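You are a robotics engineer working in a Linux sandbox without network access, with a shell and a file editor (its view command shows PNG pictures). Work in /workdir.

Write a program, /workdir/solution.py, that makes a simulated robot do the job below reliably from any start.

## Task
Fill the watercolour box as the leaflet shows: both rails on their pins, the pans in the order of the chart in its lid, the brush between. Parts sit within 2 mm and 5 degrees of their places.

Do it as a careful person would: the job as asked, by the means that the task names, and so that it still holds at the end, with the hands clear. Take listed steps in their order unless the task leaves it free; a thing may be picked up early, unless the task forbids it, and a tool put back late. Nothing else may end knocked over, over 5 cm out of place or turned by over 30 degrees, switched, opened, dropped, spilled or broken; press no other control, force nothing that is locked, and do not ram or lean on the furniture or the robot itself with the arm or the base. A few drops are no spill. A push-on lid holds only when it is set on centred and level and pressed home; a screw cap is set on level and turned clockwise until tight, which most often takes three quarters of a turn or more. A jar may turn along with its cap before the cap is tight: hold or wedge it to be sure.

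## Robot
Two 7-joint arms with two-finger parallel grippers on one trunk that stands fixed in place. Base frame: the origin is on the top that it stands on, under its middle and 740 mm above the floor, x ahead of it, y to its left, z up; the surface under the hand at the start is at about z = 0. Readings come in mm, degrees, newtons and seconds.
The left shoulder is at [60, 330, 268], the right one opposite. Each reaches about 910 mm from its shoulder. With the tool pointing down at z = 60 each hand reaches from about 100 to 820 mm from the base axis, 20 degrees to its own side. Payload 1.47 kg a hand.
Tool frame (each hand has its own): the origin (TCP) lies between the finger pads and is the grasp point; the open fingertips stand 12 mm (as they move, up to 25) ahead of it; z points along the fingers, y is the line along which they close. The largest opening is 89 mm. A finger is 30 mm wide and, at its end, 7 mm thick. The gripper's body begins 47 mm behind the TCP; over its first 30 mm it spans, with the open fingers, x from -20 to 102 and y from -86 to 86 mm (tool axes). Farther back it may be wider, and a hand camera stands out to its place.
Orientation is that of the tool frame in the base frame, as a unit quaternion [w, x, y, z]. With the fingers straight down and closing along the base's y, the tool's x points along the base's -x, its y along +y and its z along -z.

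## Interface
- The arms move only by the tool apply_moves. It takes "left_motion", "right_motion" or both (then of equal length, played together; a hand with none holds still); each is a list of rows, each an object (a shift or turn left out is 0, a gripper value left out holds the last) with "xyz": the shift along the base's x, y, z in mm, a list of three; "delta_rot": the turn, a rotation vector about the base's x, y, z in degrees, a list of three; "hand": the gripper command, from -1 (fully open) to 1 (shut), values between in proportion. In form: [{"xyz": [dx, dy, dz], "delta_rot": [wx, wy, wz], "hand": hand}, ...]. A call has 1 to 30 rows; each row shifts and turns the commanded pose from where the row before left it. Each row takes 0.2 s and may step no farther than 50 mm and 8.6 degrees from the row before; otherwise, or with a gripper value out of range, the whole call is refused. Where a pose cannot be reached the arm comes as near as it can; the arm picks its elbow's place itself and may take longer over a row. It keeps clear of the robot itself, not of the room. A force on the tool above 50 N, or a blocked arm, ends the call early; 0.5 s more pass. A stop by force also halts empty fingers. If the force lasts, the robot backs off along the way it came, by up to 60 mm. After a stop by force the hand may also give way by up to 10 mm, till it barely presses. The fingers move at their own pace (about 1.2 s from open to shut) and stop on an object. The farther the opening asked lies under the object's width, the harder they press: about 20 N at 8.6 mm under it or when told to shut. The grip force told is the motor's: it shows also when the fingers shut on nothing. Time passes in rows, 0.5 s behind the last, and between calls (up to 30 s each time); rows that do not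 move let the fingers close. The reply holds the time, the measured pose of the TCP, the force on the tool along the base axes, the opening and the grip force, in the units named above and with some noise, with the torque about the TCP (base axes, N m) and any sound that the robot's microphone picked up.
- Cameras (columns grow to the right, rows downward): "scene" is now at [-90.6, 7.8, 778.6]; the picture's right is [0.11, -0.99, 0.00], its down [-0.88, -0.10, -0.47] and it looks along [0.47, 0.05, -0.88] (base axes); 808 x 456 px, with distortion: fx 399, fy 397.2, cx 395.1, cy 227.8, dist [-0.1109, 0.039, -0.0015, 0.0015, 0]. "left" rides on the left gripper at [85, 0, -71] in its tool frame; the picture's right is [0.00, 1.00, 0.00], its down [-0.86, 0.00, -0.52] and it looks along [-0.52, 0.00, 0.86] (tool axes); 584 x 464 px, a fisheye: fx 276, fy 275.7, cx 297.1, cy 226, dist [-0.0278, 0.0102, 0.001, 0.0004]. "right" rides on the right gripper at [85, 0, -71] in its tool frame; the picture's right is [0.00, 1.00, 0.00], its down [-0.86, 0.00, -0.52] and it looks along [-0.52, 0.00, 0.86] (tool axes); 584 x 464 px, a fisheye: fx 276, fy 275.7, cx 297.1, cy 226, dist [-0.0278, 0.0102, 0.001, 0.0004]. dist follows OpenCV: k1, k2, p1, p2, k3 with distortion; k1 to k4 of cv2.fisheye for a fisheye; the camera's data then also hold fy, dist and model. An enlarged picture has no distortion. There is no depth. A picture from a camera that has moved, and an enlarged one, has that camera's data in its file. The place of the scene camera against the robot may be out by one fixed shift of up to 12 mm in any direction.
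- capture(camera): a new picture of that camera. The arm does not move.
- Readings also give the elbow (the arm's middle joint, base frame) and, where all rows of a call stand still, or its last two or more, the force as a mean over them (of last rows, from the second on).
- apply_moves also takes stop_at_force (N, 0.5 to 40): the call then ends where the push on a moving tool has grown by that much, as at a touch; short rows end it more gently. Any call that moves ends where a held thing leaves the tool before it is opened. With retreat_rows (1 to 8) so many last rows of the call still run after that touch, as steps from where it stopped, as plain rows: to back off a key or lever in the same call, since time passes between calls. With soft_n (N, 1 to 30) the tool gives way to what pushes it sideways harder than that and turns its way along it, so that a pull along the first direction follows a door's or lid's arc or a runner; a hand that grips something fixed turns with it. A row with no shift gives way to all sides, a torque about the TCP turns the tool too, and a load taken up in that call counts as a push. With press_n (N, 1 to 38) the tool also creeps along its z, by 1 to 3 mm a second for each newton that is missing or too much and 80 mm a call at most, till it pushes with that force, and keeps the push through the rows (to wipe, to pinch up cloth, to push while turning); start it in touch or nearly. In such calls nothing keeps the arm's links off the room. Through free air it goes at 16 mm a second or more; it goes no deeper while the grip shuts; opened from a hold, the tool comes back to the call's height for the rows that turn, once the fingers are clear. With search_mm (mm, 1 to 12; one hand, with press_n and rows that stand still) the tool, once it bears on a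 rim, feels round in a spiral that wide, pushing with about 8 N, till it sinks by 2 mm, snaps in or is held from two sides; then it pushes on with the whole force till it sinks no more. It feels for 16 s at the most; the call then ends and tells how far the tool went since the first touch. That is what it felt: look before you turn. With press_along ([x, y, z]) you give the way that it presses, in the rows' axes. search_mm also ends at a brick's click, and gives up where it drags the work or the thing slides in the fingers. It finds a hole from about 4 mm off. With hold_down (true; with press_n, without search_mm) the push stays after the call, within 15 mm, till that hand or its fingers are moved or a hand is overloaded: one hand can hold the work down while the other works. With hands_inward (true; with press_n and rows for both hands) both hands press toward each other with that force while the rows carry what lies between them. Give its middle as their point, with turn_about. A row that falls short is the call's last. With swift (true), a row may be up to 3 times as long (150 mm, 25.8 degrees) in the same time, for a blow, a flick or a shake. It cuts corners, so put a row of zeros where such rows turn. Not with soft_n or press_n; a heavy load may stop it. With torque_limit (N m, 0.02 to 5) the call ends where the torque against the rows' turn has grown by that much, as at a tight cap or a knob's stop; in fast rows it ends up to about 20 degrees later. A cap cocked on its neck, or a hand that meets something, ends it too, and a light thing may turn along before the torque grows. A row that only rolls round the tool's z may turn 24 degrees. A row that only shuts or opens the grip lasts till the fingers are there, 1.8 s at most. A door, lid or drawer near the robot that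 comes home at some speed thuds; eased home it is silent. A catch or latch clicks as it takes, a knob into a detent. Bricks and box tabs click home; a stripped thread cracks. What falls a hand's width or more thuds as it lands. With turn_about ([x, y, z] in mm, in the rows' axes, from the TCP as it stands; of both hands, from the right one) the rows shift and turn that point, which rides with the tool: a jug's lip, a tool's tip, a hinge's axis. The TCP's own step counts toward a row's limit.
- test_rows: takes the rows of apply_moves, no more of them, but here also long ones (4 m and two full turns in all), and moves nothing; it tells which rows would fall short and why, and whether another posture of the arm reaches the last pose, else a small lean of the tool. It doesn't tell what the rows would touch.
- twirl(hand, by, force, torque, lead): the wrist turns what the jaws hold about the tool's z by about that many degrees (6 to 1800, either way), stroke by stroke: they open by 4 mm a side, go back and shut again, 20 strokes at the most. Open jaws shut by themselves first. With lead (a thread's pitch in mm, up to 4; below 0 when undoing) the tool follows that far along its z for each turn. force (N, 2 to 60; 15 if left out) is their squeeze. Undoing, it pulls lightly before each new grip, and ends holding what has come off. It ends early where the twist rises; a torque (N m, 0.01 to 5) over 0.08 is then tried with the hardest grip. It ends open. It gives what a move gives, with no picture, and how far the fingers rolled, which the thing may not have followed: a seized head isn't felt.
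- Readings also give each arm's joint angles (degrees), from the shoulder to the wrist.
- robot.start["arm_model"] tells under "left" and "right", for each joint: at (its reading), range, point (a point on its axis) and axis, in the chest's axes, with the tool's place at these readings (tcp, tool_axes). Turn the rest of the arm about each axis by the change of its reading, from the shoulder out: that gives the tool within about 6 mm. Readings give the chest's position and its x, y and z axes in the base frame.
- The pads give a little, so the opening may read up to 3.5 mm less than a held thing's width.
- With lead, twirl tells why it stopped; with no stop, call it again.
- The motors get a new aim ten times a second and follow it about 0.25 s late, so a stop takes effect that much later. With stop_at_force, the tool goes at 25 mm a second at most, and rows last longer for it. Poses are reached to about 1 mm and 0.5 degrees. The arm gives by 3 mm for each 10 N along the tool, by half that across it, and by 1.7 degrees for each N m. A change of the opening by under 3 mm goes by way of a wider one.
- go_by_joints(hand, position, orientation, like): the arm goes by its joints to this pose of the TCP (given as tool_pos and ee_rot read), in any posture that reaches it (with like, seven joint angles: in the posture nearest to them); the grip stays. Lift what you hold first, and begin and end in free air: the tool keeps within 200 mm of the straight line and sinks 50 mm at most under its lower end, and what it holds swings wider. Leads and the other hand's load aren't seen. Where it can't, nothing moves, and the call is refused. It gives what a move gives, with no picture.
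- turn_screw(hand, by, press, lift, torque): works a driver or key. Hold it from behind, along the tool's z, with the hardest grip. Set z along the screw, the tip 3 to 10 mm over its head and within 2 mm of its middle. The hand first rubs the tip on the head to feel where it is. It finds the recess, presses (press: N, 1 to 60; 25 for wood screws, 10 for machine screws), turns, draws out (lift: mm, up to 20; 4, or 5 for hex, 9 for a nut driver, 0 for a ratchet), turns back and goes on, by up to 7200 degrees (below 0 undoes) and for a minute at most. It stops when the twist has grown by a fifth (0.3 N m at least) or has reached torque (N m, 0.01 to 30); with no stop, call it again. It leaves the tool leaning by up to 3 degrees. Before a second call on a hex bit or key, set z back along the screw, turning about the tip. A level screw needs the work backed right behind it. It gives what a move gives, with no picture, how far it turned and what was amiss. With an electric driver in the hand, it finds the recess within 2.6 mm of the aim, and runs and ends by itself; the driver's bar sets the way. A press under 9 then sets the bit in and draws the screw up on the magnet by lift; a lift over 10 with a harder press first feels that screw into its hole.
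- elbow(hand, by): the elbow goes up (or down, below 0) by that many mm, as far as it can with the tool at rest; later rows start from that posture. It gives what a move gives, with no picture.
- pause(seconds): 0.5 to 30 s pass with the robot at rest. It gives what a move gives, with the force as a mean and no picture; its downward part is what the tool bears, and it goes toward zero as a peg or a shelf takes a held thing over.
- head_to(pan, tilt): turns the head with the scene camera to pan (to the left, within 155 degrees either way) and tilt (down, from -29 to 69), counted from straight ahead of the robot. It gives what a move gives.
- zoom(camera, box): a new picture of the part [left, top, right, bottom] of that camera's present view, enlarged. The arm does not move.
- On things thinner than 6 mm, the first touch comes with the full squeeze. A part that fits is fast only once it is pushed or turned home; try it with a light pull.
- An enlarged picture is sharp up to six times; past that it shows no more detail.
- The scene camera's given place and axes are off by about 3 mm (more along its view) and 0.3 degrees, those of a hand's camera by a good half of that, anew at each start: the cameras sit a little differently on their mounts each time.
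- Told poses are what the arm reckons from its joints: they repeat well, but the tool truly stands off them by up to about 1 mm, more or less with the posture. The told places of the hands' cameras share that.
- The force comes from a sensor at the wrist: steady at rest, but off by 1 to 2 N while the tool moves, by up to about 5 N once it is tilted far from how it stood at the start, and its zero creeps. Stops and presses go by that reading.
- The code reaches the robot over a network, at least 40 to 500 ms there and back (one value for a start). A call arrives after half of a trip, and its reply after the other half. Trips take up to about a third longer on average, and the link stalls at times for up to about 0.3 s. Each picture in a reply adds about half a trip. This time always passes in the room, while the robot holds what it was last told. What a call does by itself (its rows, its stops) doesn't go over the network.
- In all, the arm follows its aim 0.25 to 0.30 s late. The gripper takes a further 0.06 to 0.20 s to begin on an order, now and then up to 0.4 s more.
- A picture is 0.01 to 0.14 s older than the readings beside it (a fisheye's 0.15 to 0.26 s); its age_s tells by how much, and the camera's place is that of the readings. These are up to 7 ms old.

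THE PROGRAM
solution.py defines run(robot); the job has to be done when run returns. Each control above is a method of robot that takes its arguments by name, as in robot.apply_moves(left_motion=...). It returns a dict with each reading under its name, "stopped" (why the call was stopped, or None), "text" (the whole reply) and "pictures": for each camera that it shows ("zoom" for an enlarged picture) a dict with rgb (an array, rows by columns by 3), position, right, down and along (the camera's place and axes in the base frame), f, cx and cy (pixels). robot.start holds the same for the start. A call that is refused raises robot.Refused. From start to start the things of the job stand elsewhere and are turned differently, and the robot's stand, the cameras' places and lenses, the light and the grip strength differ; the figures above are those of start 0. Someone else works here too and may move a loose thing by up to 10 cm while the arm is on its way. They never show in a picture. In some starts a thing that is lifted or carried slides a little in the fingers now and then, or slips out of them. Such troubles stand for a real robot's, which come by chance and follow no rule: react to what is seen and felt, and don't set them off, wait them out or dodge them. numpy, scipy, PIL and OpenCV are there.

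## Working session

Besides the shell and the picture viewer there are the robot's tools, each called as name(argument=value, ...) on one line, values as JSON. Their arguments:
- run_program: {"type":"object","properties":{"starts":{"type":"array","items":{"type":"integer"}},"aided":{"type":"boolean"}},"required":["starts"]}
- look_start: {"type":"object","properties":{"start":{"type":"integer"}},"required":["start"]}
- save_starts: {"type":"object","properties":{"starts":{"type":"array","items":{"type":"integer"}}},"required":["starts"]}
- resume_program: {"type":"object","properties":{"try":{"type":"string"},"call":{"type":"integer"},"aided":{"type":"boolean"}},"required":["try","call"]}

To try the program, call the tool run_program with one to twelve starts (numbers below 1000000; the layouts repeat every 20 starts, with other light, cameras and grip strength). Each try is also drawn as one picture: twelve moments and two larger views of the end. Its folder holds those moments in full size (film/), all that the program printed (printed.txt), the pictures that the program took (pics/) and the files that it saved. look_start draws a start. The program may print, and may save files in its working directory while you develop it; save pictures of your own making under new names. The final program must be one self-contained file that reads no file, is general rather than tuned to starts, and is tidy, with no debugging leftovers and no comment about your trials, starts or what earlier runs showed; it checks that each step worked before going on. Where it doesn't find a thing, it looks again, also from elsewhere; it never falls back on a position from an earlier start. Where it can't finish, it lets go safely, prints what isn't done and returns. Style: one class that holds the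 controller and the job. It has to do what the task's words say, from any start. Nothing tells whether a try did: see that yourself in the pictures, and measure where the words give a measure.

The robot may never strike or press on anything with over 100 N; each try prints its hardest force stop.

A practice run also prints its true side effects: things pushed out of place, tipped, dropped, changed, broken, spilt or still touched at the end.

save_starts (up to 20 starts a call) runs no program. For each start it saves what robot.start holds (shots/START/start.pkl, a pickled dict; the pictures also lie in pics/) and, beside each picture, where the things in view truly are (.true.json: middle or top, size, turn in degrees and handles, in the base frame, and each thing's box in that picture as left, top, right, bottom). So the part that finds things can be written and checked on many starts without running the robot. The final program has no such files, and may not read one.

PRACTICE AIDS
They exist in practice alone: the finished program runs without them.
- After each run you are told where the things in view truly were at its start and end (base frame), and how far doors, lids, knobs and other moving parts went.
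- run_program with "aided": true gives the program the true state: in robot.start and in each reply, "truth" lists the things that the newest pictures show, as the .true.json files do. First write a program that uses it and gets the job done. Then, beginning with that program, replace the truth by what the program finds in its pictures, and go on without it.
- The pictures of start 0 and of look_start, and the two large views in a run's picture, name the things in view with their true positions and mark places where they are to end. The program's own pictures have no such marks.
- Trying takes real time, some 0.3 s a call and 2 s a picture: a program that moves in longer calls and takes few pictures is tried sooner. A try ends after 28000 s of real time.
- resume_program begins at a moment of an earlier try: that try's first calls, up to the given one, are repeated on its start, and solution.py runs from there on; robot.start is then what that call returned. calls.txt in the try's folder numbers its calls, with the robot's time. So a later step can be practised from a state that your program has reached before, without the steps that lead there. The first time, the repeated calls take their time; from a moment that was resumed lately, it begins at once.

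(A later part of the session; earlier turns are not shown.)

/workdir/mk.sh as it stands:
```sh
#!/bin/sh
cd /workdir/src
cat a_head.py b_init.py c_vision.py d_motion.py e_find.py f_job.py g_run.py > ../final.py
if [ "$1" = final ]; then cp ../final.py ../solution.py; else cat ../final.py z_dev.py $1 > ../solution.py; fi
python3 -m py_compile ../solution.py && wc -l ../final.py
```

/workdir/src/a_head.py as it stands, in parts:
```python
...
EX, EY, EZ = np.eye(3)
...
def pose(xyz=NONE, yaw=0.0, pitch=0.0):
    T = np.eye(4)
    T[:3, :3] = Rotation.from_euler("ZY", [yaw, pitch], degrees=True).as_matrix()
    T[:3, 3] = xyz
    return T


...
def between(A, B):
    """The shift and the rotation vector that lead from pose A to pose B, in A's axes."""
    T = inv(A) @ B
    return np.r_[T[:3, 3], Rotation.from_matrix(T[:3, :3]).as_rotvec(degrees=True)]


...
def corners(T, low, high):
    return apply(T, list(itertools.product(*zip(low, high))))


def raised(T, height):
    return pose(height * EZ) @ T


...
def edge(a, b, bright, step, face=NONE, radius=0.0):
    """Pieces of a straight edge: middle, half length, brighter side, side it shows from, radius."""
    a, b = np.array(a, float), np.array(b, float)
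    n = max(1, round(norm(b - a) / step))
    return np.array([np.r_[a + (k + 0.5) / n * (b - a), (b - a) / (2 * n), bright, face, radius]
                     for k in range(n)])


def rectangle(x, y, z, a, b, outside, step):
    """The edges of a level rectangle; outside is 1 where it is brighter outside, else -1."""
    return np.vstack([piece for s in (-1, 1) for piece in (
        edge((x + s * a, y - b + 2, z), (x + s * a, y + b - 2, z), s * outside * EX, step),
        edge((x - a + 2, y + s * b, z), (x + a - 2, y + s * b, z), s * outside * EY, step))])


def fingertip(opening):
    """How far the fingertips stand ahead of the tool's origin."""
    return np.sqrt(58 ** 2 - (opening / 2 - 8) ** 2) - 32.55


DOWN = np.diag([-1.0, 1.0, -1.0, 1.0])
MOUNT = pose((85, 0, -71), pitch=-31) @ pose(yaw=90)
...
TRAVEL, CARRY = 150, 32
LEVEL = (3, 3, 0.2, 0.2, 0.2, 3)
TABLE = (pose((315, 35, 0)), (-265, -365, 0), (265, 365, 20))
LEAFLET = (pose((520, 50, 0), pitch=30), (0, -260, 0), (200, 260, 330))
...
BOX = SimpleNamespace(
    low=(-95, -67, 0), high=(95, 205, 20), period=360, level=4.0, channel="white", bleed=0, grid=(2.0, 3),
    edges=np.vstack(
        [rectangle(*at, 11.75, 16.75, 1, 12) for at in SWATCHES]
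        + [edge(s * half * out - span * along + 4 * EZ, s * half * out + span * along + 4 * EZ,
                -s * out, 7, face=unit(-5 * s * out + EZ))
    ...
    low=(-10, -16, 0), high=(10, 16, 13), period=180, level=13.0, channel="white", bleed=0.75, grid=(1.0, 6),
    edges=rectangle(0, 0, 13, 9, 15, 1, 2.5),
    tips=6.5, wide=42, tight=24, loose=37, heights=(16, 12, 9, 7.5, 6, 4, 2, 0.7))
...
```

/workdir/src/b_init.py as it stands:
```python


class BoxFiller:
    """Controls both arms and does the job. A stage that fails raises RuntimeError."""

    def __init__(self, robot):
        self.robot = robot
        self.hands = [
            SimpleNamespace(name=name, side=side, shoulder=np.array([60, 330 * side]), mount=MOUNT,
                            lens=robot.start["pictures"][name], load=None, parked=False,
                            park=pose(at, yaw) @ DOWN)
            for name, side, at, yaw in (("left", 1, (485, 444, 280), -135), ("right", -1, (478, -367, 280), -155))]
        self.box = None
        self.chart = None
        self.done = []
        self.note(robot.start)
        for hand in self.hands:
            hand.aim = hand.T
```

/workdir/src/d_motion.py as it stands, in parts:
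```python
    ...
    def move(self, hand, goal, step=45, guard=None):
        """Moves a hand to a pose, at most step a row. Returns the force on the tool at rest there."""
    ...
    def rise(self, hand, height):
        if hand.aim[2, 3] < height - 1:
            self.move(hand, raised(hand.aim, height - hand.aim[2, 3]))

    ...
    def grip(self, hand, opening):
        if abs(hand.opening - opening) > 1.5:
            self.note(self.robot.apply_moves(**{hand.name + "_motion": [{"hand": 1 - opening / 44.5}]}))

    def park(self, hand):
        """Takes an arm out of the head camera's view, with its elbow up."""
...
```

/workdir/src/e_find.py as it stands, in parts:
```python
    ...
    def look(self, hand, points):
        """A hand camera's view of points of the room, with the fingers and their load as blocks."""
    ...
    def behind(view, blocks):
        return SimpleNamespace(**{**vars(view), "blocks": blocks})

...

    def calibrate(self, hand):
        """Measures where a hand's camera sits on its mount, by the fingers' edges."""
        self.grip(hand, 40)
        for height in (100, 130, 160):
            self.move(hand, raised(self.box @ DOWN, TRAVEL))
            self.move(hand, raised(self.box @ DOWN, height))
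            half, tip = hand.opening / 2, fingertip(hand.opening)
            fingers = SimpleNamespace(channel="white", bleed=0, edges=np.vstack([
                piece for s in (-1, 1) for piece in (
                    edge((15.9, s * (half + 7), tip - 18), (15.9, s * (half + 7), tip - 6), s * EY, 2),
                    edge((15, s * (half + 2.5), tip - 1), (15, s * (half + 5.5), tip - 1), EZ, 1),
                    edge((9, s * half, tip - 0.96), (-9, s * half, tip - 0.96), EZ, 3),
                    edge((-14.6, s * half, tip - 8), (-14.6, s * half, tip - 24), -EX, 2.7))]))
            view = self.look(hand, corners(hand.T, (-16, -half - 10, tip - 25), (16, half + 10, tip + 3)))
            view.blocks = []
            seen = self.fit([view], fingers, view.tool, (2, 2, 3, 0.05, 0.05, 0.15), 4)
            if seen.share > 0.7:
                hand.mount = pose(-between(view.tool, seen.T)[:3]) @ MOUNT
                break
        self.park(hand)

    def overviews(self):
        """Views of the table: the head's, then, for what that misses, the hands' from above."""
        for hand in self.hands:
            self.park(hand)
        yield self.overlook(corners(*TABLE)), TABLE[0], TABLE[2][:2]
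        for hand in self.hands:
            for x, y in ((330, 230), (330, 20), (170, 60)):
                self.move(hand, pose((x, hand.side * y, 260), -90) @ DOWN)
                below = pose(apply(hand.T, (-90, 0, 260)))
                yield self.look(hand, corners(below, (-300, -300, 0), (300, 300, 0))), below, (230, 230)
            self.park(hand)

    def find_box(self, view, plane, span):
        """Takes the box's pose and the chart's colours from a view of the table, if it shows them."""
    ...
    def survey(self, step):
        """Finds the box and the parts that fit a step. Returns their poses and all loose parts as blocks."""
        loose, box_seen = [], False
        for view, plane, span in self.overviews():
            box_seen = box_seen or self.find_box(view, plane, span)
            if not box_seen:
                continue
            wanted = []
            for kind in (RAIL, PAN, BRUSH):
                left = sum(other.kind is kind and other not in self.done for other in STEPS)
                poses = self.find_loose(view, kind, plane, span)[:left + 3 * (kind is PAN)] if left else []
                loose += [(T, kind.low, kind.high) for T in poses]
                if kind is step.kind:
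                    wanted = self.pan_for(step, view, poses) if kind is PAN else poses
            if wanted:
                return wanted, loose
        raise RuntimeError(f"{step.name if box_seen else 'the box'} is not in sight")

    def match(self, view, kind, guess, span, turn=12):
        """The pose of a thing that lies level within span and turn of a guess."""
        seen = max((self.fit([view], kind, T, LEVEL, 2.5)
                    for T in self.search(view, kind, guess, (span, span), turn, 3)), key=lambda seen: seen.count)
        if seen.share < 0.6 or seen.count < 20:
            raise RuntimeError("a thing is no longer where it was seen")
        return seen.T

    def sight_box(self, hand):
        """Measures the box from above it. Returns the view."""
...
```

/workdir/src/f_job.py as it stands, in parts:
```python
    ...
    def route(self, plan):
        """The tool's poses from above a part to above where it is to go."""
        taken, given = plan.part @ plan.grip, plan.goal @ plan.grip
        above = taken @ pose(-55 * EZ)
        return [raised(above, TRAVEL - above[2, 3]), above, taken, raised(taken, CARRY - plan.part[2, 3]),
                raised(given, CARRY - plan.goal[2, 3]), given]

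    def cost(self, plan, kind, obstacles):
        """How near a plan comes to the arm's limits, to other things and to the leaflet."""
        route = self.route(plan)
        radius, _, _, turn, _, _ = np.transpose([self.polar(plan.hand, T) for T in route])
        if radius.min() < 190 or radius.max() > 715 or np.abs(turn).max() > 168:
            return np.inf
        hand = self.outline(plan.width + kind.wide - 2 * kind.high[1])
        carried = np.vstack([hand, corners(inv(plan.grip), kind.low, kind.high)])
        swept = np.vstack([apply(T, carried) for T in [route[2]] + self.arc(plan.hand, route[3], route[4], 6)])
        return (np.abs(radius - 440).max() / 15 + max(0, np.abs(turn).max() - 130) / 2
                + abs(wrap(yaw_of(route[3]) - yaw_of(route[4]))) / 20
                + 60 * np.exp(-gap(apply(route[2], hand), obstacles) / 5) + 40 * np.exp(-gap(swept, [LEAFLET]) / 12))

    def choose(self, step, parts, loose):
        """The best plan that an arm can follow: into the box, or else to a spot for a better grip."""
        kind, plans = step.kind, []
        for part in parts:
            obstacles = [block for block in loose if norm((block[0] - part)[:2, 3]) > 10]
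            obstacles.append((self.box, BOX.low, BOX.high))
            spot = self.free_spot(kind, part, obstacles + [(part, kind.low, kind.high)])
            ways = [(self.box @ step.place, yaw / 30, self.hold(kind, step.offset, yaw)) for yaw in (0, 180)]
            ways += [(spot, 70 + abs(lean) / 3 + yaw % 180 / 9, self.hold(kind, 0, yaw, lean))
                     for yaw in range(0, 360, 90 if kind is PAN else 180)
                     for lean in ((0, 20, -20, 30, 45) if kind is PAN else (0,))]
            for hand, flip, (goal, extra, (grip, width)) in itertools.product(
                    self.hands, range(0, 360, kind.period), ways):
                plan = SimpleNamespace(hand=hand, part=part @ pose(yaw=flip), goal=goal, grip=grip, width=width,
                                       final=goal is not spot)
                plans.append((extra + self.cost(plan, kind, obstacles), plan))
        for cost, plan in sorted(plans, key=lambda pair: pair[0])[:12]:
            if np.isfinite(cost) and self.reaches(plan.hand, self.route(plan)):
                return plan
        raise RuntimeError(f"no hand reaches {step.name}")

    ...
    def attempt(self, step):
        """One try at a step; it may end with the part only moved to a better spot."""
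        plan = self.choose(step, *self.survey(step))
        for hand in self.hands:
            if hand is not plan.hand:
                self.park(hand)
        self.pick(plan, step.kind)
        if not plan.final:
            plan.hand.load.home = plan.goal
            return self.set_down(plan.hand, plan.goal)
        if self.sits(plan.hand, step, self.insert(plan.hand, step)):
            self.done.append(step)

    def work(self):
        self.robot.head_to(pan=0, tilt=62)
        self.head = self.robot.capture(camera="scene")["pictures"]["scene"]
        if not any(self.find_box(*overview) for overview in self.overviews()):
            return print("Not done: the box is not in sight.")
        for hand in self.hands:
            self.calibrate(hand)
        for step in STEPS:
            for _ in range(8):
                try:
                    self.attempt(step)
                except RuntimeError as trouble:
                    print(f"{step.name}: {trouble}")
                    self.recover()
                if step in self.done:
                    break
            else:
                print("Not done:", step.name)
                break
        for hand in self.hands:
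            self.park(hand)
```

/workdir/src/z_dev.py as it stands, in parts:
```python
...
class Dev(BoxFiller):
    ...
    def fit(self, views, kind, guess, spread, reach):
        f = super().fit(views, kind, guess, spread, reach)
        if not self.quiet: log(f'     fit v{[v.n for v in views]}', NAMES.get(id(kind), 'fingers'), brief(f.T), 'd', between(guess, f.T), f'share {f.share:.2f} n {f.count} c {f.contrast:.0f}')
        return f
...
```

```bash
cd /workdir/src; python3 - <<'E'
s=open('a_head.py').read()
s=s.replace("edges=rectangle(0, 0, 13, 9, 15, 1, 2.5)","edges=rectangle(0, 0, 13, 8.95, 14.95, 1, 2.5)")
open('a_head.py','w').write(s)
s=open('e_find.py').read()
a=s.index('    def calibrate('); b=s.index('    def overviews(')
s=s[:a]+'''    def calibrate(self, hand):
        """Measures where a hand's camera sits: across its view by the fingers, along it by the box."""
        self.grip(hand, 40)
        self.move(hand, raised(self.box @ DOWN, TRAVEL))
        self.move(hand, raised(self.box @ DOWN, 80))
        half, tip = hand.opening / 2, fingertip(hand.opening)
        fingers = SimpleNamespace(channel="white", bleed=0, edges=np.vstack([
            piece for s in (-1, 1) for piece in (
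                edge((15.9, s * (half + 7), tip - 18), (15.9, s * (half + 7), tip - 6), s * EY, 2),
                edge((15, s * (half + 2.5), tip - 1), (15, s * (half + 5.5), tip - 1), EZ, 1),
                edge((9, s * half, tip - 0.96), (-9, s * half, tip - 0.96), EZ, 3),
                edge((-14.6, s * half, tip - 8), (-14.6, s * half, tip - 24), -EX, 2.7))]))
        view = self.look(hand, corners(hand.T, (-16, -half - 10, tip - 25), (16, half + 10, tip + 3)))
        seen = self.fit([self.behind(view, [])], fingers, view.tool, (2, 2, 3, 0.05, 0.05, 0.15), 4)
        if seen.share < 0.6:
            raise RuntimeError("the fingers do not show clearly")
        hand.mount = pose(-between(view.tool, seen.T)[:3]) @ MOUNT
        view = self.sight_box(hand)
        seen = self.fit([view], BOX, self.box, (3, 3, 5, 0.1, 0.1, 2), 2.5)
        if seen.share < 0.75:
            raise RuntimeError("the box does not show clearly")
        hand.mount = pose(seen.T[2, 3] * np.array([-0.94, 0, 1])) @ hand.mount
        hand.calibrated = True

'''+s[b:]
s=s.replace("seen = max((self.fit([view], kind, T, LEVEL, 2.5)","seen = max((self.fit([view], kind, T, (3, 3, 1, 0.2, 0.2, 3), 2.5)")
open('e_find.py','w').write(s)
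s=open('a_head.py').read()
s=s.replace("LEVEL = (3, 3, 0.2, 0.2, 0.2, 3)\n","")
open('a_head.py','w').write(s)
s=open('b_init.py').read()
s=s.replace("load=None, parked=False,","load=None, parked=False, calibrated=False,")
open('b_init.py','w').write(s)
s=open('f_job.py').read()
s=s.replace('''        return (np.abs(radius - 440).max() / 15 + max(0, np.abs(turn).max() - 130) / 2
''','''        other_arm = norm(route[2][:2, 3] - plan.hand.shoulder * (1, -1))
        return (np.abs(radius - 440).max() / 15 + max(0, np.abs(turn).max() - 130) / 2 + max(0, 230 - other_arm)
''')
s=s.replace("key=lambda pair: pair[0])[:12]","key=lambda pair: pair[0])[:40]")
s=s.replace('''        plan = self.choose(step, *self.survey(step))
        for hand in self.hands:
            if hand is not plan.hand:
                self.park(hand)
''','''        plan = self.choose(step, *self.survey(step))
        if not plan.hand.calibrated:
            self.calibrate(plan.hand)
            self.rise(plan.hand, TRAVEL)
''')
s=s.replace('''        if not any(self.find_box(*overview) for overview in self.overviews()):
            return print("Not done: the box is not in sight.")
        for hand in self.hands:
            self.calibrate(hand)
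''','')
open('f_job.py','w').write(s)
s=open('e_find.py').read()
s=s.replace('''            if wanted:
                return wanted, loose
''','''            if wanted:
                for hand in self.hands:
                    self.park(hand)
                return wanted, loose
''')
open('e_find.py','w').write(s)
E
../mk.sh
```

```text
786 ../final.py
```

run_program(starts=[1,3,5,6,7,8,9,10])

```text
start 1: the program ran to its end; ended at 816 s after 572 calls; force stops 0; side effects: none; picture: runs/018_start1/film.png
truly, at the start (base frame, mm): watercolour box middle [274.0, 62.0, 10.0], turned -89.0 degrees; pan rail middle [432.0, 276.0, 4.0], turned -91.0 degrees; pan rail middle [438.0, -147.0, 4.0], turned -80.0 degrees; yellow paint pan middle [309.0, 276.0, 7.0], turned -82.0 degrees; orange paint pan middle [368.0, -96.0, 7.0], turned -95.0 degrees; red paint pan middle [298.0, -182.0, 7.0], turned -76.0 degrees; pink paint pan middle [142.0, 122.0, 7.0], turned -152.0 degrees; purple paint pan middle [370.0, 268.0, 7.0], turned -99.0 degrees; blue paint pan middle [152.0, -11.0, 7.0], turned -57.0 degrees; teal paint pan middle [142.0, -71.0, 7.0], turned -127.0 degrees; green paint pan middle [361.0, 217.0, 7.0], turned -84.0 degrees; beige paint pan middle [184.0, 225.0, 7.0], turned -82.0 degrees; brown paint pan middle [294.0, -110.0, 7.0], turned -90.0 degrees; grey paint pan middle [120.0, 216.0, 7.0], turned -121.0 degrees; black paint pan middle [236.0, -211.0, 7.0], turned -28.0 degrees; travel brush middle [499.0, 229.0, 17.0], turned -81.0 degrees
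truly, at the end (base frame, mm): watercolour box middle [274.0, 62.0, 10.0], turned -89.0 degrees; pan rail middle [244.0, 62.0, 8.0], turned -89.0 degrees; pan rail middle [305.0, 62.0, 8.0], turned -89.0 degrees; yellow paint pan middle [304.0, 120.0, 14.0], turned -89.0 degrees; orange paint pan middle [304.0, 96.0, 14.0], turned -89.0 degrees; red paint pan middle [305.0, 73.0, 14.0], turned -89.0 degrees; pink paint pan middle [305.0, 50.0, 14.0], turned -89.0 degrees; purple paint pan middle [305.0, 26.0, 14.0], turned -89.0 degrees; blue paint pan middle [306.0, 3.0, 14.0], turned -89.0 degrees; teal paint pan middle [242.0, 120.0, 14.0], turned -90.0 degrees; green paint pan middle [243.0, 96.0, 14.0], turned -89.0 degrees; beige paint pan middle [243.0, 74.0, 14.0], turned -89.0 degrees; brown paint pan middle [244.0, 50.0, 14.0], turned -89.0 degrees; grey paint pan middle [244.0, 27.0, 14.0], turned -89.0 degrees; black paint pan middle [244.0, 3.0, 14.0], turned -89.0 degrees; travel brush middle [275.0, 61.0, 17.0], turned -89.0 degrees
pan 3: a thing is no longer where it was seen
calls 572 real 698 done 15

start 3: the program ran to its end; ended at 1122 s after 618 calls; force stops 0; side effects: none; picture: runs/018_start3/film.png
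truly, at the start (base frame, mm): watercolour box middle [276.0, 44.0, 10.0], turned -83.0 degrees; pan rail middle [435.0, 263.0, 4.0], turned -90.0 degrees; pan rail middle [454.0, -144.0, 4.0], turned -108.0 degrees; yellow paint pan middle [321.0, 270.0, 7.0], turned -96.0 degrees; orange paint pan middle [364.0, -97.0, 7.0], turned -92.0 degrees; red paint pan middle [366.0, -205.0, 7.0], turned -85.0 degrees; pink paint pan middle [142.0, 146.0, 7.0], turned -57.0 degrees; purple paint pan middle [301.0, 316.0, 7.0], turned 158.0 degrees; blue paint pan middle [195.0, -113.0, 7.0], turned -95.0 degrees; teal paint pan middle [176.0, -157.0, 7.0], turned 22.0 degrees; green paint pan middle [357.0, 202.0, 7.0], turned -121.0 degrees; beige paint pan middle [276.0, 196.0, 7.0], turned -86.0 degrees; brown paint pan middle [279.0, -129.0, 7.0], turned -83.0 degrees; grey paint pan middle [163.0, 229.0, 7.0], turned -117.0 degrees; black paint pan middle [371.0, -138.0, 7.0], turned -69.0 degrees; travel brush middle [499.0, 248.0, 17.0], turned -85.0 degrees
truly, at the end (base frame, mm): watercolour box middle [194.0, 28.0, 10.0], turned -81.0 degrees; pan rail middle [164.0, 23.0, 8.0], turned -81.0 degrees; pan rail middle [224.0, 33.0, 8.0], turned -81.0 degrees; yellow paint pan middle [215.0, 91.0, 14.0], turned -81.0 degrees; orange paint pan middle [218.0, 67.0, 14.0], turned 99.0 degrees; red paint pan middle [222.0, 44.0, 14.0], turned -81.0 degrees; pink paint pan middle [226.0, 21.0, 14.0], turned 99.0 degrees; purple paint pan middle [230.0, -2.0, 14.0], turned 99.0 degrees; blue paint pan middle [233.0, -25.0, 14.0], turned -81.0 degrees; teal paint pan middle [155.0, 81.0, 14.0], turned 100.0 degrees; green paint pan middle [159.0, 58.0, 14.0],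 turned 99.0 degrees; beige paint pan middle [161.0, 35.0, 14.0], turned -81.0 degrees; brown paint pan middle [165.0, 12.0, 14.0], turned -81.0 degrees; grey paint pan middle [170.0, -12.0, 14.0], turned -81.0 degrees; black paint pan middle [173.0, -35.0, 14.0], turned -81.0 degrees; travel brush middle [194.0, 28.0, 17.0], turned -81.0 degrees
pan 4: the part has slid in the fingers
pan 6: stopped in row 7 (left hand): the held thing left the tool; the commanded pose is now the measured one
calls 618 real 864 done 15

start 5: the program ran to its end; ended at 193 s after 111 calls; force stops 0; side effects: pan yellow is still touched; picture: runs/018_start5/film.png
truly, at the start (base frame, mm): watercolour box middle [247.0, 24.0, 10.0], turned -88.0 degrees; pan rail middle [439.0, 259.0, 4.0], turned -87.0 degrees; pan rail middle [444.0, -174.0, 4.0], turned -88.0 degrees; yellow paint pan middle [281.0, 317.0, 7.0], turned -86.0 degrees; orange paint pan middle [371.0, -98.0, 7.0], turned -93.0 degrees; red paint pan middle [280.0, -139.0, 7.0], turned -92.0 degrees; pink paint pan middle [160.0, 177.0, 7.0], turned -125.0 degrees; purple paint pan middle [326.0, 262.0, 7.0], turned -61.0 degrees; blue paint pan middle [142.0, 15.0, 7.0], turned -86.0 degrees; teal paint pan middle [191.0, -112.0, 7.0], turned -78.0 degrees; green paint pan middle [360.0, 196.0, 7.0], turned -137.0 degrees; beige paint pan middle [254.0, 220.0, 7.0], turned -118.0 degrees; brown paint pan middle [296.0, -100.0, 7.0], turned -93.0 degrees; grey paint pan middle [99.0, 218.0, 7.0], turned -124.0 degrees; black paint pan middle [378.0, -139.0, 7.0], turned -79.0 degrees; travel brush middle [497.0, 244.0, 17.0], turned -83.0 degrees
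truly, at the end (base frame, mm): watercolour box middle [247.0, 24.0, 10.0], turned -88.0 degrees; pan rail middle [217.0, 23.0, 8.0], turned -89.0 degrees; pan rail middle [277.0, 24.0, 8.0], turned -89.0 degrees; yellow paint pan middle [281.0, 317.0, 7.0], turned -86.0 degrees; orange paint pan middle [371.0, -98.0, 7.0], turned -93.0 degrees; red paint pan middle [280.0, -139.0, 7.0], turned -92.0 degrees; pink paint pan middle [160.0, 177.0, 7.0], turned -125.0 degrees; purple paint pan middle [326.0, 262.0, 7.0], turned -61.0 degrees; blue paint pan middle [142.0, 15.0, 7.0], turned -86.0 degrees; teal paint pan middle [191.0, -112.0, 7.0], turned -78.0 degrees; green paint pan middle [360.0, 196.0, 7.0], turned -137.0 degrees; beige paint pan middle [254.0, 220.0, 7.0], turned -118.0 degrees; brown paint pan middle [296.0, -100.0, 7.0], turned -93.0 degrees; grey paint pan middle [99.0, 218.0, 7.0], turned -124.0 degrees; black paint pan middle [378.0, -139.0, 7.0], turned -79.0 degrees; travel brush middle [497.0, 244.0, 17.0], turned -83.0 degrees
pan 1: the part has slid in the fingers
~^^^^^^^^^^^^^^^^^^^^^^
  File "solution.py", line 686, in set_down
    self.descend(hand, T @ inv(hand.load.grasp), (16, 12, 9, 6, 4, 2, 0.5))
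    ~~~~~~~~~~~~^^^^^^^^^^^^^^^^^^^^^^^^^^^^^^^^^^^^^^^^^^^^^^^^^^^^^^^^^^^
  File "solution.py", line 840, in descend
    self.stages = []; self.goal = goal; h = super().descend(hand, goal, heights)
                                            ~~~~~~~~~~~~~~~^^^^^^^^^^^^^^^^^^^^^
  File "solution.py", line 359, in descend
    force = self.move(hand, pose(trim) @ stage, guard=8)
  File "solution.py", line 845, in move
    F = super().move(hand, goal, *a, **k)
  File "solution.py", line 343, in move
    raise RuntimeError(reply["stopped"] or f"the {hand.name} arm fell short")
RuntimeError: stopped in row 3 (left hand): the force on the tool changed by as much as was asked; the commanded pose now lies on the row's line, as far along as the tool got

calls 111 real 176 done 2

start 6: the program ran to its end; ended at 679 s after 394 calls; force stops 0; side effects: none; picture: runs/018_start6/film.png
truly, at the start (base frame, mm): watercolour box middle [288.0, 54.0, 10.0], turned -95.0 degrees; pan rail middle [420.0, 280.0, 4.0], turned -94.0 degrees; pan rail middle [442.0, -173.0, 4.0], turned -83.0 degrees; yellow paint pan middle [164.0, 200.0, 7.0], turned 140.0 degrees; orange paint pan middle [379.0, -98.0, 7.0], turned 152.0 degrees; red paint pan middle [177.0, -158.0, 7.0], turned -92.0 degrees; pink paint pan middle [145.0, 90.0, 7.0], turned -34.0 degrees; purple paint pan middle [298.0, 267.0, 7.0], turned -57.0 degrees; blue paint pan middle [209.0, -82.0, 7.0], turned -31.0 degrees; teal paint pan middle [298.0, -149.0, 7.0], turned -105.0 degrees; green paint pan middle [355.0, 240.0, 7.0], turned -97.0 degrees; beige paint pan middle [233.0, 222.0, 7.0], turned -88.0 degrees; brown paint pan middle [322.0, -87.0, 7.0], turned -108.0 degrees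; grey paint pan middle [175.0, 275.0, 7.0], turned -130.0 degrees; black paint pan middle [279.0, -209.0, 7.0], turned -125.0 degrees; travel brush middle [496.0, 230.0, 17.0], turned -92.0 degrees
truly, at the end (base frame, mm): watercolour box middle [287.0, 56.0, 10.0], turned -96.0 degrees; pan rail middle [417.0, 243.0, 4.0], turned -95.0 degrees; pan rail middle [317.0, 53.0, 8.0], turned -96.0 degrees; yellow paint pan middle [164.0, 200.0, 7.0], turned 140.0 degrees; orange paint pan middle [379.0, -98.0, 7.0], turned 152.0 degrees; red paint pan middle [177.0, -158.0, 7.0], turned -92.0 degrees; pink paint pan middle [145.0, 90.0, 7.0], turned -34.0 degrees; purple paint pan middle [298.0, 267.0, 7.0], turned -57.0 degrees; blue paint pan middle [209.0, -82.0, 7.0], turned -31.0 degrees; teal paint pan middle [298.0, -149.0, 7.0], turned -105.0 degrees; green paint pan middle [355.0, 240.0, 7.0], turned -97.0 degrees; beige paint pan middle [233.0, 222.0, 7.0], turned -88.0 degrees; brown paint pan middle [322.0, -87.0, 7.0], turned -108.0 degrees; grey paint pan middle [175.0, 275.0, 7.0], turned -130.0 degrees; black paint pan middle [279.0, -209.0, 7.0], turned -125.0 degrees; travel brush middle [496.0, 230.0, 17.0], turned -92.0 degrees
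rail 1: the part has slid in the fingers
rail 1: the part has slid in the fingers
rail 1: rail 1 does not go in
rail 1: stopped in row 3 (left hand): the force on the tool changed by as much as was asked; the commanded pose now lies on the row's line, as far along as the tool got
rail 1: stopped in row 3 (left hand): the force on the tool changed by as much as was asked; the commanded pose now lies on the row's line, as far along as the tool got
rail 1: stopped in row 1 (left hand): the held thing left the tool; the commanded pose is now the measured one
rail 1: stopped in row 3 (left hand): the force on the tool changed by as much as was asked; the commanded pose now lies on the row's line, as far along as the tool got
rail 1: rail 1 does not go in
Not done: rail 1
calls 394 real 621 done 0

start 7: the program ran to its end; ended at 407 s after 228 calls; force stops 0; side effects: none; picture: runs/018_start7/film.png
truly, at the start (base frame, mm): watercolour box middle [275.0, 69.0, 10.0], turned -96.0 degrees; pan rail middle [435.0, 263.0, 4.0], turned -90.0 degrees; pan rail middle [473.0, -165.0, 4.0], turned -100.0 degrees; yellow paint pan middle [276.0, 278.0, 7.0], turned -77.0 degrees; orange paint pan middle [388.0, -135.0, 7.0], turned -100.0 degrees; red paint pan middle [286.0, -208.0, 7.0], turned -85.0 degrees; pink paint pan middle [202.0, 234.0, 7.0], turned 87.0 degrees; purple paint pan middle [339.0, 321.0, 7.0], turned -105.0 degrees; blue paint pan middle [146.0, 9.0, 7.0], turned -69.0 degrees; teal paint pan middle [269.0, -142.0, 7.0], turned -94.0 degrees; green paint pan middle [365.0, 240.0, 7.0], turned -97.0 degrees; beige paint pan middle [285.0, 230.0, 7.0], turned -128.0 degrees; brown paint pan middle [271.0, -77.0, 7.0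], turned -97.0 degrees; grey paint pan middle [126.0, 268.0, 7.0], turned -55.0 degrees; black paint pan middle [397.0, -196.0, 7.0], turned 124.0 degrees; travel brush middle [490.0, 288.0, 17.0], turned -89.0 degrees
truly, at the end (base frame, mm): watercolour box middle [274.0, 69.0, 10.0], turned -96.0 degrees; pan rail middle [304.0, 66.0, 8.0], turned -96.0 degrees; pan rail middle [245.0, 73.0, 8.0], turned -96.0 degrees; yellow paint pan middle [310.0, 125.0, 14.0], turned -96.0 degrees; orange paint pan middle [312.0, 89.0, 19.0], turned 77.0 degrees; red paint pan middle [286.0, -208.0, 7.0], turned -85.0 degrees; pink paint pan middle [202.0, 234.0, 7.0], turned 87.0 degrees; purple paint pan middle [339.0, 321.0, 7.0], turned -105.0 degrees; blue paint pan middle [146.0, 9.0, 7.0], turned -69.0 degrees; teal paint pan middle [269.0, -142.0, 7.0], turned -94.0 degrees; green paint pan middle [365.0, 240.0, 7.0], turned -97.0 degrees; beige paint pan middle [285.0, 230.0, 7.0], turned -128.0 degrees; brown paint pan middle [271.0, -77.0, 7.0], turned -97.0 degrees; grey paint pan middle [126.0, 268.0, 7.0], turned -55.0 degrees; black paint pan middle [397.0, -196.0, 7.0], turned 124.0 degrees; travel brush middle [490.0, 288.0, 17.0], turned -89.0 degrees
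pan 2: stopped in row 25 (right hand): the held thing left the tool; the commanded pose is now the measured one
pan 2: the fingers met something on the way down
pan 2: the fingers met something on the way down
pan 2: the fingers met something on the way down
pan 2: the fingers met something on the way down
pan 2: the fingers met something on the way down
pan 2: the fingers met something on the way down
pan 2: the fingers met something on the way down
Not done: pan 2
calls 228 real 354 done 3

start 8: the program ran to its end; ended at 854 s after 603 calls; force stops 0; side effects: none; picture: runs/018_start8/film.png
truly, at the start (base frame, mm): watercolour box middle [303.0, 69.0, 10.0], turned -93.0 degrees; pan rail middle [418.0, 261.0, 4.0], turned -92.0 degrees; pan rail middle [416.0, -161.0, 4.0], turned -89.0 degrees; yellow paint pan middle [289.0, 261.0, 7.0], turned -108.0 degrees; orange paint pan middle [355.0, -92.0, 7.0], turned -40.0 degrees; red paint pan middle [279.0, -206.0, 7.0], turned -70.0 degrees; pink paint pan middle [120.0, 100.0, 7.0], turned -94.0 degrees; purple paint pan middle [353.0, 288.0, 7.0], turned -110.0 degrees; blue paint pan middle [291.0, -56.0, 7.0], turned -83.0 degrees; teal paint pan middle [174.0, -103.0, 7.0], turned 152.0 degrees; green paint pan middle [354.0, 229.0, 7.0], turned -62.0 degrees; beige paint pan middle [250.0, 219.0, 7.0], turned -100.0 degrees; brown paint pan middle [268.0, -120.0, 7.0], turned -102.0 degrees; grey paint pan middle [176.0, 175.0, 7.0], turned 172.0 degrees; black paint pan middle [344.0, -147.0, 7.0], turned -97.0 degrees; travel brush middle [504.0, 296.0, 17.0], turned -91.0 degrees
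truly, at the end (base frame, mm): watercolour box middle [304.0, 69.0, 10.0], turned -92.0 degrees; pan rail middle [273.0, 71.0, 8.0], turned -92.0 degrees; pan rail middle [333.0, 68.0, 8.0], turned -92.0 degrees; yellow paint pan middle [336.0, 127.0, 14.0], turned -92.0 degrees; orange paint pan middle [335.0, 103.0, 14.0], turned 88.0 degrees; red paint pan middle [334.0, 80.0, 14.0], turned -92.0 degrees; pink paint pan middle [333.0, 57.0, 14.0], turned -92.0 degrees; purple paint pan middle [332.0, 33.0, 14.0], turned 88.0 degrees; blue paint pan middle [331.0, 10.0, 14.0], turned -92.0 degrees; teal paint pan middle [276.0, 129.0, 14.0], turned 88.0 degrees; green paint pan middle [275.0, 106.0, 14.0], turned -92.0 degrees; beige paint pan middle [274.0, 83.0, 14.0], turned -92.0 degrees; brown paint pan middle [272.0, 60.0, 14.0], turned -92.0 degrees; grey paint pan middle [272.0, 36.0, 14.0], turned 88.0 degrees; black paint pan middle [271.0, 13.0, 14.0], turned -92.0 degrees; travel brush middle [304.0, 69.0, 17.0], turned -93.0 degrees
pan 4: the part has slid in the fingers
pan 10: the part has slid in the fingers
calls 603 real 728 done 15

start 9: the program ran to its end; ended at 842 s after 562 calls; force stops 0; side effects: none; picture: runs/018_start9/film.png
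truly, at the start (base frame, mm): watercolour box middle [263.0, 35.0, 10.0], turned -86.0 degrees; pan rail middle [420.0, 270.0, 4.0], turned -93.0 degrees; pan rail middle [440.0, -169.0, 4.0], turned -86.0 degrees; yellow paint pan middle [296.0, 289.0, 7.0], turned -78.0 degrees; orange paint pan middle [370.0, -98.0, 7.0], turned -158.0 degrees; red paint pan middle [297.0, -173.0, 7.0], turned -75.0 degrees; pink paint pan middle [229.0, 181.0, 7.0], turned -145.0 degrees; purple paint pan middle [348.0, 310.0, 7.0], turned -93.0 degrees; blue paint pan middle [126.0, -18.0, 7.0], turned -77.0 degrees; teal paint pan middle [355.0, -213.0, 7.0], turned 59.0 degrees; green paint pan middle [347.0, 255.0, 7.0], turned -91.0 degrees; beige paint pan middle [348.0, 182.0, 7.0], turned -111.0 degrees; brown paint pan middle [282.0, -97.0, 7.0], turned -103.0 degrees; grey paint pan middle [118.0, 206.0, 7.0], turned -72.0 degrees; black paint pan middle [267.0, -216.0, 7.0], turned -92.0 degrees; travel brush middle [497.0, 317.0, 17.0], turned -93.0 degrees
truly, at the end (base frame, mm): watercolour box middle [263.0, 35.0, 10.0], turned -86.0 degrees; pan rail middle [233.0, 32.0, 8.0], turned -86.0 degrees; pan rail middle [294.0, 36.0, 8.0], turned -86.0 degrees; yellow paint pan middle [290.0, 94.0, 14.0], turned -86.0 degrees; orange paint pan middle [291.0, 71.0, 14.0], turned -86.0 degrees; red paint pan middle [293.0, 48.0, 14.0], turned 94.0 degrees; pink paint pan middle [294.0, 25.0, 14.0], turned -86.0 degrees; purple paint pan middle [296.0, 1.0, 14.0], turned -86.0 degrees; blue paint pan middle [297.0, -22.0, 14.0], turned -86.0 degrees; teal paint pan middle [229.0, 90.0, 14.0], turned 94.0 degrees; green paint pan middle [230.0, 67.0, 14.0],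 turned -86.0 degrees; beige paint pan middle [232.0, 43.0, 14.0], turned -86.0 degrees; brown paint pan middle [234.0, 20.0, 14.0], turned -86.0 degrees; grey paint pan middle [236.0, -3.0, 14.0], turned -86.0 degrees; black paint pan middle [237.0, -27.0, 14.0], turned -86.0 degrees; travel brush middle [264.0, 33.0, 17.0], turned -86.0 degrees
calls 562 real 733 done 15

start 10: the program ran to its end; ended at 739 s after 788 calls; force stops 0; side effects: none; picture: runs/018_start10/film.png
truly, at the start (base frame, mm): watercolour box middle [303.0, 70.0, 10.0], turned -89.0 degrees; pan rail middle [435.0, 263.0, 4.0], turned -90.0 degrees; pan rail middle [422.0, -131.0, 4.0], turned -88.0 degrees; yellow paint pan middle [185.0, 164.0, 7.0], turned -56.0 degrees; orange paint pan middle [347.0, -95.0, 7.0], turned -100.0 degrees; red paint pan middle [291.0, -160.0, 7.0], turned -117.0 degrees; pink paint pan middle [174.0, 209.0, 7.0], turned -95.0 degrees; purple paint pan middle [288.0, 275.0, 7.0], turned 12.0 degrees; blue paint pan middle [168.0, -114.0, 7.0], turned -102.0 degrees; teal paint pan middle [227.0, -121.0, 7.0], turned -77.0 degrees; green paint pan middle [371.0, 245.0, 7.0], turned -67.0 degrees; beige paint pan middle [278.0, 209.0, 7.0], turned 105.0 degrees; brown paint pan middle [152.0, -17.0, 7.0], turned 33.0 degrees; grey paint pan middle [162.0, 278.0, 7.0], turned -86.0 degrees; black paint pan middle [364.0, -210.0, 7.0], turned -11.0 degrees; travel brush middle [489.0, 298.0, 17.0], turned -90.0 degrees
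truly, at the end (base frame, mm): watercolour box middle [304.0, 69.0, 10.0], turned -88.0 degrees; pan rail middle [275.0, 68.0, 8.0], turned -88.0 degrees; pan rail middle [335.0, 71.0, 8.0], turned -88.0 degrees; yellow paint pan middle [333.0, 129.0, 14.0], turned 92.0 degrees; orange paint pan middle [333.0, 105.0, 14.0], turned -88.0 degrees; red paint pan middle [334.0, 83.0, 14.0], turned -88.0 degrees; pink paint pan middle [334.0, 59.0, 14.0], turned -88.0 degrees; purple paint pan middle [336.0, 35.0, 14.0], turned -88.0 degrees; blue paint pan middle [336.0, 12.0, 14.0], turned -88.0 degrees; teal paint pan middle [273.0, 126.0, 14.0], turned -88.0 degrees; green paint pan middle [273.0, 103.0, 14.0], turned -88.0 degrees; beige paint pan middle [274.0, 80.0, 14.0], turned 92.0 degrees; brown paint pan middle [275.0, 56.0, 14.0], turned 92.0 degrees; grey paint pan middle [162.0, 278.0, 7.0], turned -86.0 degrees; black paint pan middle [364.0, -210.0, 7.0], turned -11.0 degrees; travel brush middle [489.0, 298.0, 17.0], turned -90.0 degrees
pan 11: no hand reaches pan 11
pan 11: no hand reaches pan 11
pan 11: no hand reaches pan 11
pan 11: no hand reaches pan 11
pan 11: no hand reaches pan 11
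pan 11: no hand reaches pan 11
pan 11: no hand reaches pan 11
pan 11: no hand reaches pan 11
Not done: pan 11
calls 788 real 1023 done 12
```

```bash
cd /workdir; grep -A14 "== pan 1 " runs/018_start5/log.txt | cut -c1-170; echo; grep -v "loose\|grip " runs/018_start6/log.txt | cut -c1-170 | head -48
```

```text
== pan 1 call 80 t 132
   box v14 True [245.36  24.57   0.   -88.48]
   loose pan 13 
   loose brush 1 [(495, 245, -84)]
   plan left final [279.01 317.32   0.   -85.94] grip [219.38  -3.31  31.4   97.37   0.     0.  ] goal [274.29  83.86   7.   -88.48] 140.47939348999756
    grip 42 -> 42.4
     match v15 pan [280.74 316.27  -0.5  -86.18] d [ 1.18  1.65 -0.5   0.01 -0.02 -0.25] share 1.00 n 32
     match v16 pan [280.71 316.74  -0.13 -86.19] d [-0.47 -0.    0.37  0.   -0.01 -0.01] share 1.00 n 32
    descend c96 left 0.33 [ 0.44  0.32 -0.33  0.16  0.01 -0.17] F [-0.23, 0.18, -0.08]
    grip 24 -> 32.0
     match v17 box [246.52  24.13  -0.15 -88.56] d [ 0.47  1.15 -0.15  0.16 -0.08 -0.09] share 1.00 n 113
     fit v[18] rail [276.96  24.44   4.14 -88.72] d [ 0.45 -0.06  0.14  0.02  0.01 -0.16] share 1.00 n 51 c 45
     held v18 [-0.23  0.05 -1.46  0.2   0.01  0.04] share 1.00
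     fit v[18] pan [275.52  68.55  31.02 -88.44] d [-1.53 -0.17 -0.05  0.02  0.21 -0.01] share 0.81 n 26 c 139
  TROUBLE 102 the part has slid in the fingers

== rail 1 call 2 t 2
   box v0 True [285.7   55.22   0.   -95.18]
     fit v[1] fingers [285.29  53.28  78.04 -95.23] d [-1.32  0.02  2.36  0.01  0.   -0.01] share 0.88 n 37 c 110
     match v2 box [287.26  53.33  -0.81 -95.33] d [ 1.74  1.72 -0.81 -0.02 -0.04 -0.15] share 0.98 n 124
     fit v[2] box [287.25  53.32  -0.82 -95.33] d [ 0.   -0.   -0.82 -0.01 -0.03  0.  ] share 0.98 n 124 c 161
     match v3 rail [ 441.55 -172.46    0.4   -83.44] d [ 1.28  0.58  0.4   0.01  0.1  -0.27] share 0.88 n 175
     match v4 rail [ 441.38 -172.37    0.44  -83.43] d [-0.11 -0.16  0.03 -0.06 -0.01  0.01] share 0.93 n 185
    descend c26 left -0.04 [ 0.05  0.23  0.04 -0.09  0.08 -0.08] F [-0.67, -0.11, -0.15]
     match v5 box [287.34  54.17   0.3  -95.37] d [-0.85  0.    0.3  -0.03 -0.05 -0.04] share 1.00 n 109
     held v5 [-0.92  3.43 -1.17 -0.19 -1.95 -0.38] share 0.43
     fit v[5] rail [317.43  50.98  30.69 -95.26] d [-0.94  0.02 -1.15  0.02 -1.93  0.  ] share 0.32 n 50 c 0
  TROUBLE 30 the part has slid in the fingers
== rail 1 call 32 t 61
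   box v6 True [285.71  55.28   0.   -95.19]
     fit v[7] fingers [286.34  55.89  82.88 -95.16] d [ 0.4   0.2  -2.58 -0.01 -0.    0.15] share 0.88 n 37 c 84
     match v8 box [287.5   53.67  -0.7  -95.51] d [ 1.44  1.92 -0.7   0.05 -0.01 -0.32] share 0.96 n 123
     fit v[8] box [287.5   53.67  -0.69 -95.51] d [ 0.    0.01 -0.69  0.04 -0.01 -0.  ] share 0.96 n 123 c 130
     match v9 rail [419.86 281.12  -0.16 -93.76] d [ 0.35  2.1  -0.16  0.03  0.09 -0.28] share 0.66 n 131
     match v10 rail [420.24 280.79  -0.11 -93.8 ] d [ 0.3   0.4   0.06 -0.02  0.01 -0.03] share 0.84 n 169
    descend c54 left -0.19 [ 0.3  -0.06  0.19 -0.24  0.09 -0.15] F [-0.28, -0.18, 0.26]
     match v11 box [287.56  54.31  -0.31 -95.51] d [-0.64  0.   -0.31  0.07  0.01 -0.  ] share 1.00 n 107
     held v11 [-0.42  0.25  2.1  -0.21  2.1  -0.8 ] share 0.52
     fit v[11] rail [317.72  50.91  33.12 -95.44] d [-0.33 -0.42  1.42  0.03  1.69  0.09] share 0.50 n 95 c 0
  TROUBLE 58 the part has slid in the fingers
    descend c67 left 0.70 [ 0.11  0.03 -0.7   0.16 -0.17  0.01] F [-0.29, 0.15, -0.14]
== rail 1 call 70 t 123
   box v12 True [285.71  55.28   0.   -95.19]
     match v13 rail [417.53 242.86  -0.15 -94.11] d [ 1.03  1.52 -0.15  0.02  0.03 -0.29] share 0.66 n 131
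     match v14 rail [417.73 242.81  -0.15 -94.1 ] d [ 0.04  0.2  -0.01 -0.01  0.15  0.01] share 0.87 n 174
    descend c86 left -0.04 [ 0.05 -0.64  0.04 -0.17 -0.16 -0.21] F [-0.23, -0.14, -0.22]
     match v15 box [287.38  54.46  -0.18 -95.51] d [ 0.67  1.74 -0.18  0.08  0.02 -0.32] share 1.00 n 106
     held v15 [-0.18 -0.14 -0.19 -0.28  0.47 -0.18] share 0.81
     fit v[15] rail [315.86  52.53  31.75 -95.2 ] d [-0.17 -0.09 -0.19 -0.04  0.46 -0.13] share 0.82 n 153 c 48
    descend c96 left 8.15 [-0.12 -0.12 -8.15 -0.25 -0.07  0.  ] F [-1.23, 0.83, 2.89]
     match v16 box [287.47  54.55  -0.1  -95.53] d [-0.1   0.08 -0.1   0.07  0.02 -0.02] share 1.00 n 106
     held v16 [-0.22 -0.04 -0.2  -0.03  0.36 -0.1 ] share 0.81
     fit v[16] rail [317.32  51.86  31.94 -95.68] d [-0.22 -0.03 -0.2  -0.01  0.37 -0.09] share 0.79 n 144 c 33
    descend c105 left 8.15 [ 0.03 -0.22 -8.15 -0.25 -0.07 -0.02] F [-1.36, 0.92, 2.47]
     match v17 box [287.45  54.61   0.03 -95.56] d [-0.05 -0.03  0.03  0.07  0.   -0.03] share 1.00 n 107
     held v17 [-0.17 -0.14 -0.14 -0.12  0.38 -0.21] share 0.85
     fit v[17] rail [317.53  51.62  31.9  -95.77] d [-0.17 -0.11 -0.15 -0.02  0.38 -0.18] share 0.84 n 158 c 41
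    descend c114 left 8.15 [ 0.54 -0.23 -8.15 -0.25 -0.07  0.03] F [-0.17, 2.05, 2.9]
     match v18 box [287.69  54.54  -0.15 -95.6 ] d [ 0.05  0.24 -0.15  0.07  0.02 -0.04] share 1.00 n 108
     held v18 [-0.23 -0.06 -0.16 -0.14  0.31 -0.12] share 0.82
     fit v[18] rail [318.12  51.97  31.48 -95.69] d [-0.22 -0.03 -0.17 -0.03  0.3  -0.09] share 0.80 n 146 c 37
    descend c123 left 8.75 [-0.5  -0.19 -8.75 -0.25 -0.07 -0.08] F [-1.58, -2.35, 3.37]
     match v19 box [287.62  55.13  -0.13 -95.71] d [-0.59 -0.12 -0.13  0.08  0.   -0.11] share 1.00 n 106
     held v19 [-0.21 -0.12 -0.13  0.15  0.34 -0.21] share 0.88
```

```bash
cd /workdir; grep -B1 -h "slid in" runs/018*/log.txt | grep -v "slid in\|^--" | cut -c1-170; grep -B2 -h "slid in" runs/018*/log.txt | grep held; grep -m1 -A44 "== pan 11" runs/018_start10/log.txt | cut -c16-200 | sed 's/would fall short: row//' | sort | uniq -c | sort -rn | head -8; for s in 1 9; do grep -A16 "== brush" runs/018_start$s/log.txt | grep -v "loose\|grip " | cut -c1-170; done
```

```text
     fit v[36] pan [228.06   8.92  31.83 -80.91] d [-1.25  0.26 -0.04 -0.04  0.19  0.06] share 0.81 n 26 c 74
     fit v[18] pan [275.52  68.55  31.02 -88.44] d [-1.53 -0.17 -0.05  0.02  0.21 -0.01] share 0.81 n 26 c 139
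     fit v[5] rail [317.43  50.98  30.69 -95.26] d [-0.94  0.02 -1.15  0.02 -1.93  0.  ] share 0.32 n 50 c 0
     fit v[11] rail [317.72  50.91  33.12 -95.44] d [-0.33 -0.42  1.42  0.03  1.69  0.09] share 0.50 n 95 c 0
     fit v[36] pan [333.63  39.97  31.78 -91.92] d [ 1.15  0.01  0.05 -0.03  0.    0.07] share 1.00 n 22 c 90
     fit v[77] pan [272.01  42.16  32.03 -91.87] d [ 1.02  0.03 -0.05  0.01  0.   -0.04] share 1.00 n 22 c 102
     held v36 [ 0.56 -0.04 -1.91 -0.07 -0.57  0.19] share 1.00
     held v18 [-0.23  0.05 -1.46  0.2   0.01  0.04] share 1.00
     held v5 [-0.92  3.43 -1.17 -0.19 -1.95 -0.38] share 0.43
     held v11 [-0.42  0.25  2.1  -0.21  2.1  -0.8 ] share 0.52
     held v36 [ 0.5  -0.01  0.65 -0.23  0.42  0.05] share 1.00
     held v77 [ 1.17  0.02 -0.45 -0.04  0.51 -0.14] share 1.00
      4 left left hand  16, 17, 18, 19, 20 (row 16: the arm would meet the robot's body; short by 5.0 mm and 0.0 degrees; another posture of the arm reaches the last pose)
      2 right right hand  5, 6, 7, 8, 9, 10, 11, 12, 13, 14, 15, 16, 17, 18, 19, 20, 21, 22, 23, 24, 25, 26, 27, 28, 29, 30 (row 5: the arm would meet the other arm; short 
      2 right right hand  5, 6, 7, 8, 9, 10, 11, 12, 13, 14, 15, 16, 17, 18, 19, 20, 21, 22, 23, 24 (row 5: the arm would meet the other arm; short by 109.0 mm and 4.0 degr
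      2 right right hand  5, 6, 7, 8, 9, 10, 11, 12, 13, 14, 15, 16, 17, 18, 19, 20, 21 (row 5: the arm would meet the other arm; short by 36.0 mm and 1.0 degrees; another 
      2 right right hand  18, 19, 20 (row 18: the arm would meet the robot's body; short by 4.0 mm and 0.0 degrees; another posture of the arm reaches the last pose)
      1 right right hand  5, 6, 7, 8, 9, 10, 11, 16, 17, 18, 19, 20, 21, 22, 23 (row 5: the arm would meet the other arm; short by 15.0 mm and 2.0 degrees; another posture 
      1 right right hand  5, 6, 7, 8, 9, 10, 11, 16, 17, 18, 19, 20 (row 5: the arm would meet the other arm; short by 15.0 mm and 2.0 degrees; another posture of the arm r
      1 right right hand  5, 6, 7, 8, 9, 10, 11, 12, 15, 17, 18, 19, 20, 21, 22, 23, 24, 25, 26, 27, 28, 29, 30 (row 5: the arm would meet the other arm; short by 19.0 mm a
== brush call 537 t 660
   box v92 True [272.15  60.8    0.   -89.23]
     match v93 brush [499.86 229.08  11.84 -81.27] d [-1.8   2.13 -0.16 -0.    0.02  0.73] share 0.69 n 31
     match v94 brush [499.53 229.26  12.16 -81.27] d [-0.22 -0.3   0.32 -0.    0.06  0.  ] share 0.82 n 37
    descend c554 left -0.01 [ 0.47 -0.71  0.01  0.01 -0.16  0.22] F [-0.17, -0.39, 0.04]
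     match v95 box [274.8   61.61   0.06 -89.01] d [-0.77  2.66  0.06  0.34  0.07  0.22] share 1.00 n 84
     held v95 [-0.11  0.09 -1.35 -0.08  0.63 -0.07] share 0.94
     fit v[95] brush [272.15  60.69  30.51 -89.27] d [ 0.06  0.09 -1.06 -0.    0.49 -0.07] share 0.97 n 33 c 30
    descend c566 left 1.86 [ 0.19  0.11 -1.86  0.16  0.    0.1 ] F [-0.24, -0.57, 0.0]
     match v96 box [274.53  61.32  -0.   -89.05] d [ 0.28 -0.28 -0.    0.34  0.04 -0.04] share 0.99 n 95
     fit v[96] brush [275.01  60.79  11.95 -89.08] d [ 0.54  0.47 -0.05 -0.03  0.14 -0.03] share 0.80 n 36 c 30
   sits True
== brush call 527 t 693
   box v89 True [265.17  36.67   0.   -86.27]
     match v90 brush [496.99 316.54  11.58 -92.39] d [ 2.1  -3.94 -0.42 -0.    0.07 -0.39] share 0.78 n 35
     match v91 brush [497.   316.61  11.66 -92.35] d [-0.08  0.    0.09 -0.    0.17  0.05] share 0.78 n 35
    descend c544 left 0.10 [ 0.21 -0.11 -0.1  -0.09 -0.24 -0.08] F [-1.07, -0.37, -0.3]
     match v92 box [263.2   34.18  -0.16 -85.76] d [ 2.35 -2.13 -0.16  0.16  0.02  0.51] share 1.00 n 94
     held v92 [-0.57  0.08 -0.34 -0.01  0.62  0.22] share 1.00
     fit v[92] brush [265.14  37.78  31.73 -86.07] d [-0.51  0.06 -0.24 -0.    0.57  0.19] share 1.00 n 34 c 28
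    descend c556 left 0.96 [ 0.06  0.16 -0.96  0.01 -0.16  0.03] F [-0.88, -0.54, -0.38]
     match v93 box [263.14  34.01  -0.1  -85.76] d [ 0.17 -0.08 -0.1   0.16  0.03  0.  ] share 0.99 n 99
     fit v[93] brush [263.71  33.08  11.95 -85.76] d [ 0.97  0.5  -0.05 -0.14  0.06 -0.  ] share 0.89 n 40 c 29
   sits True
```

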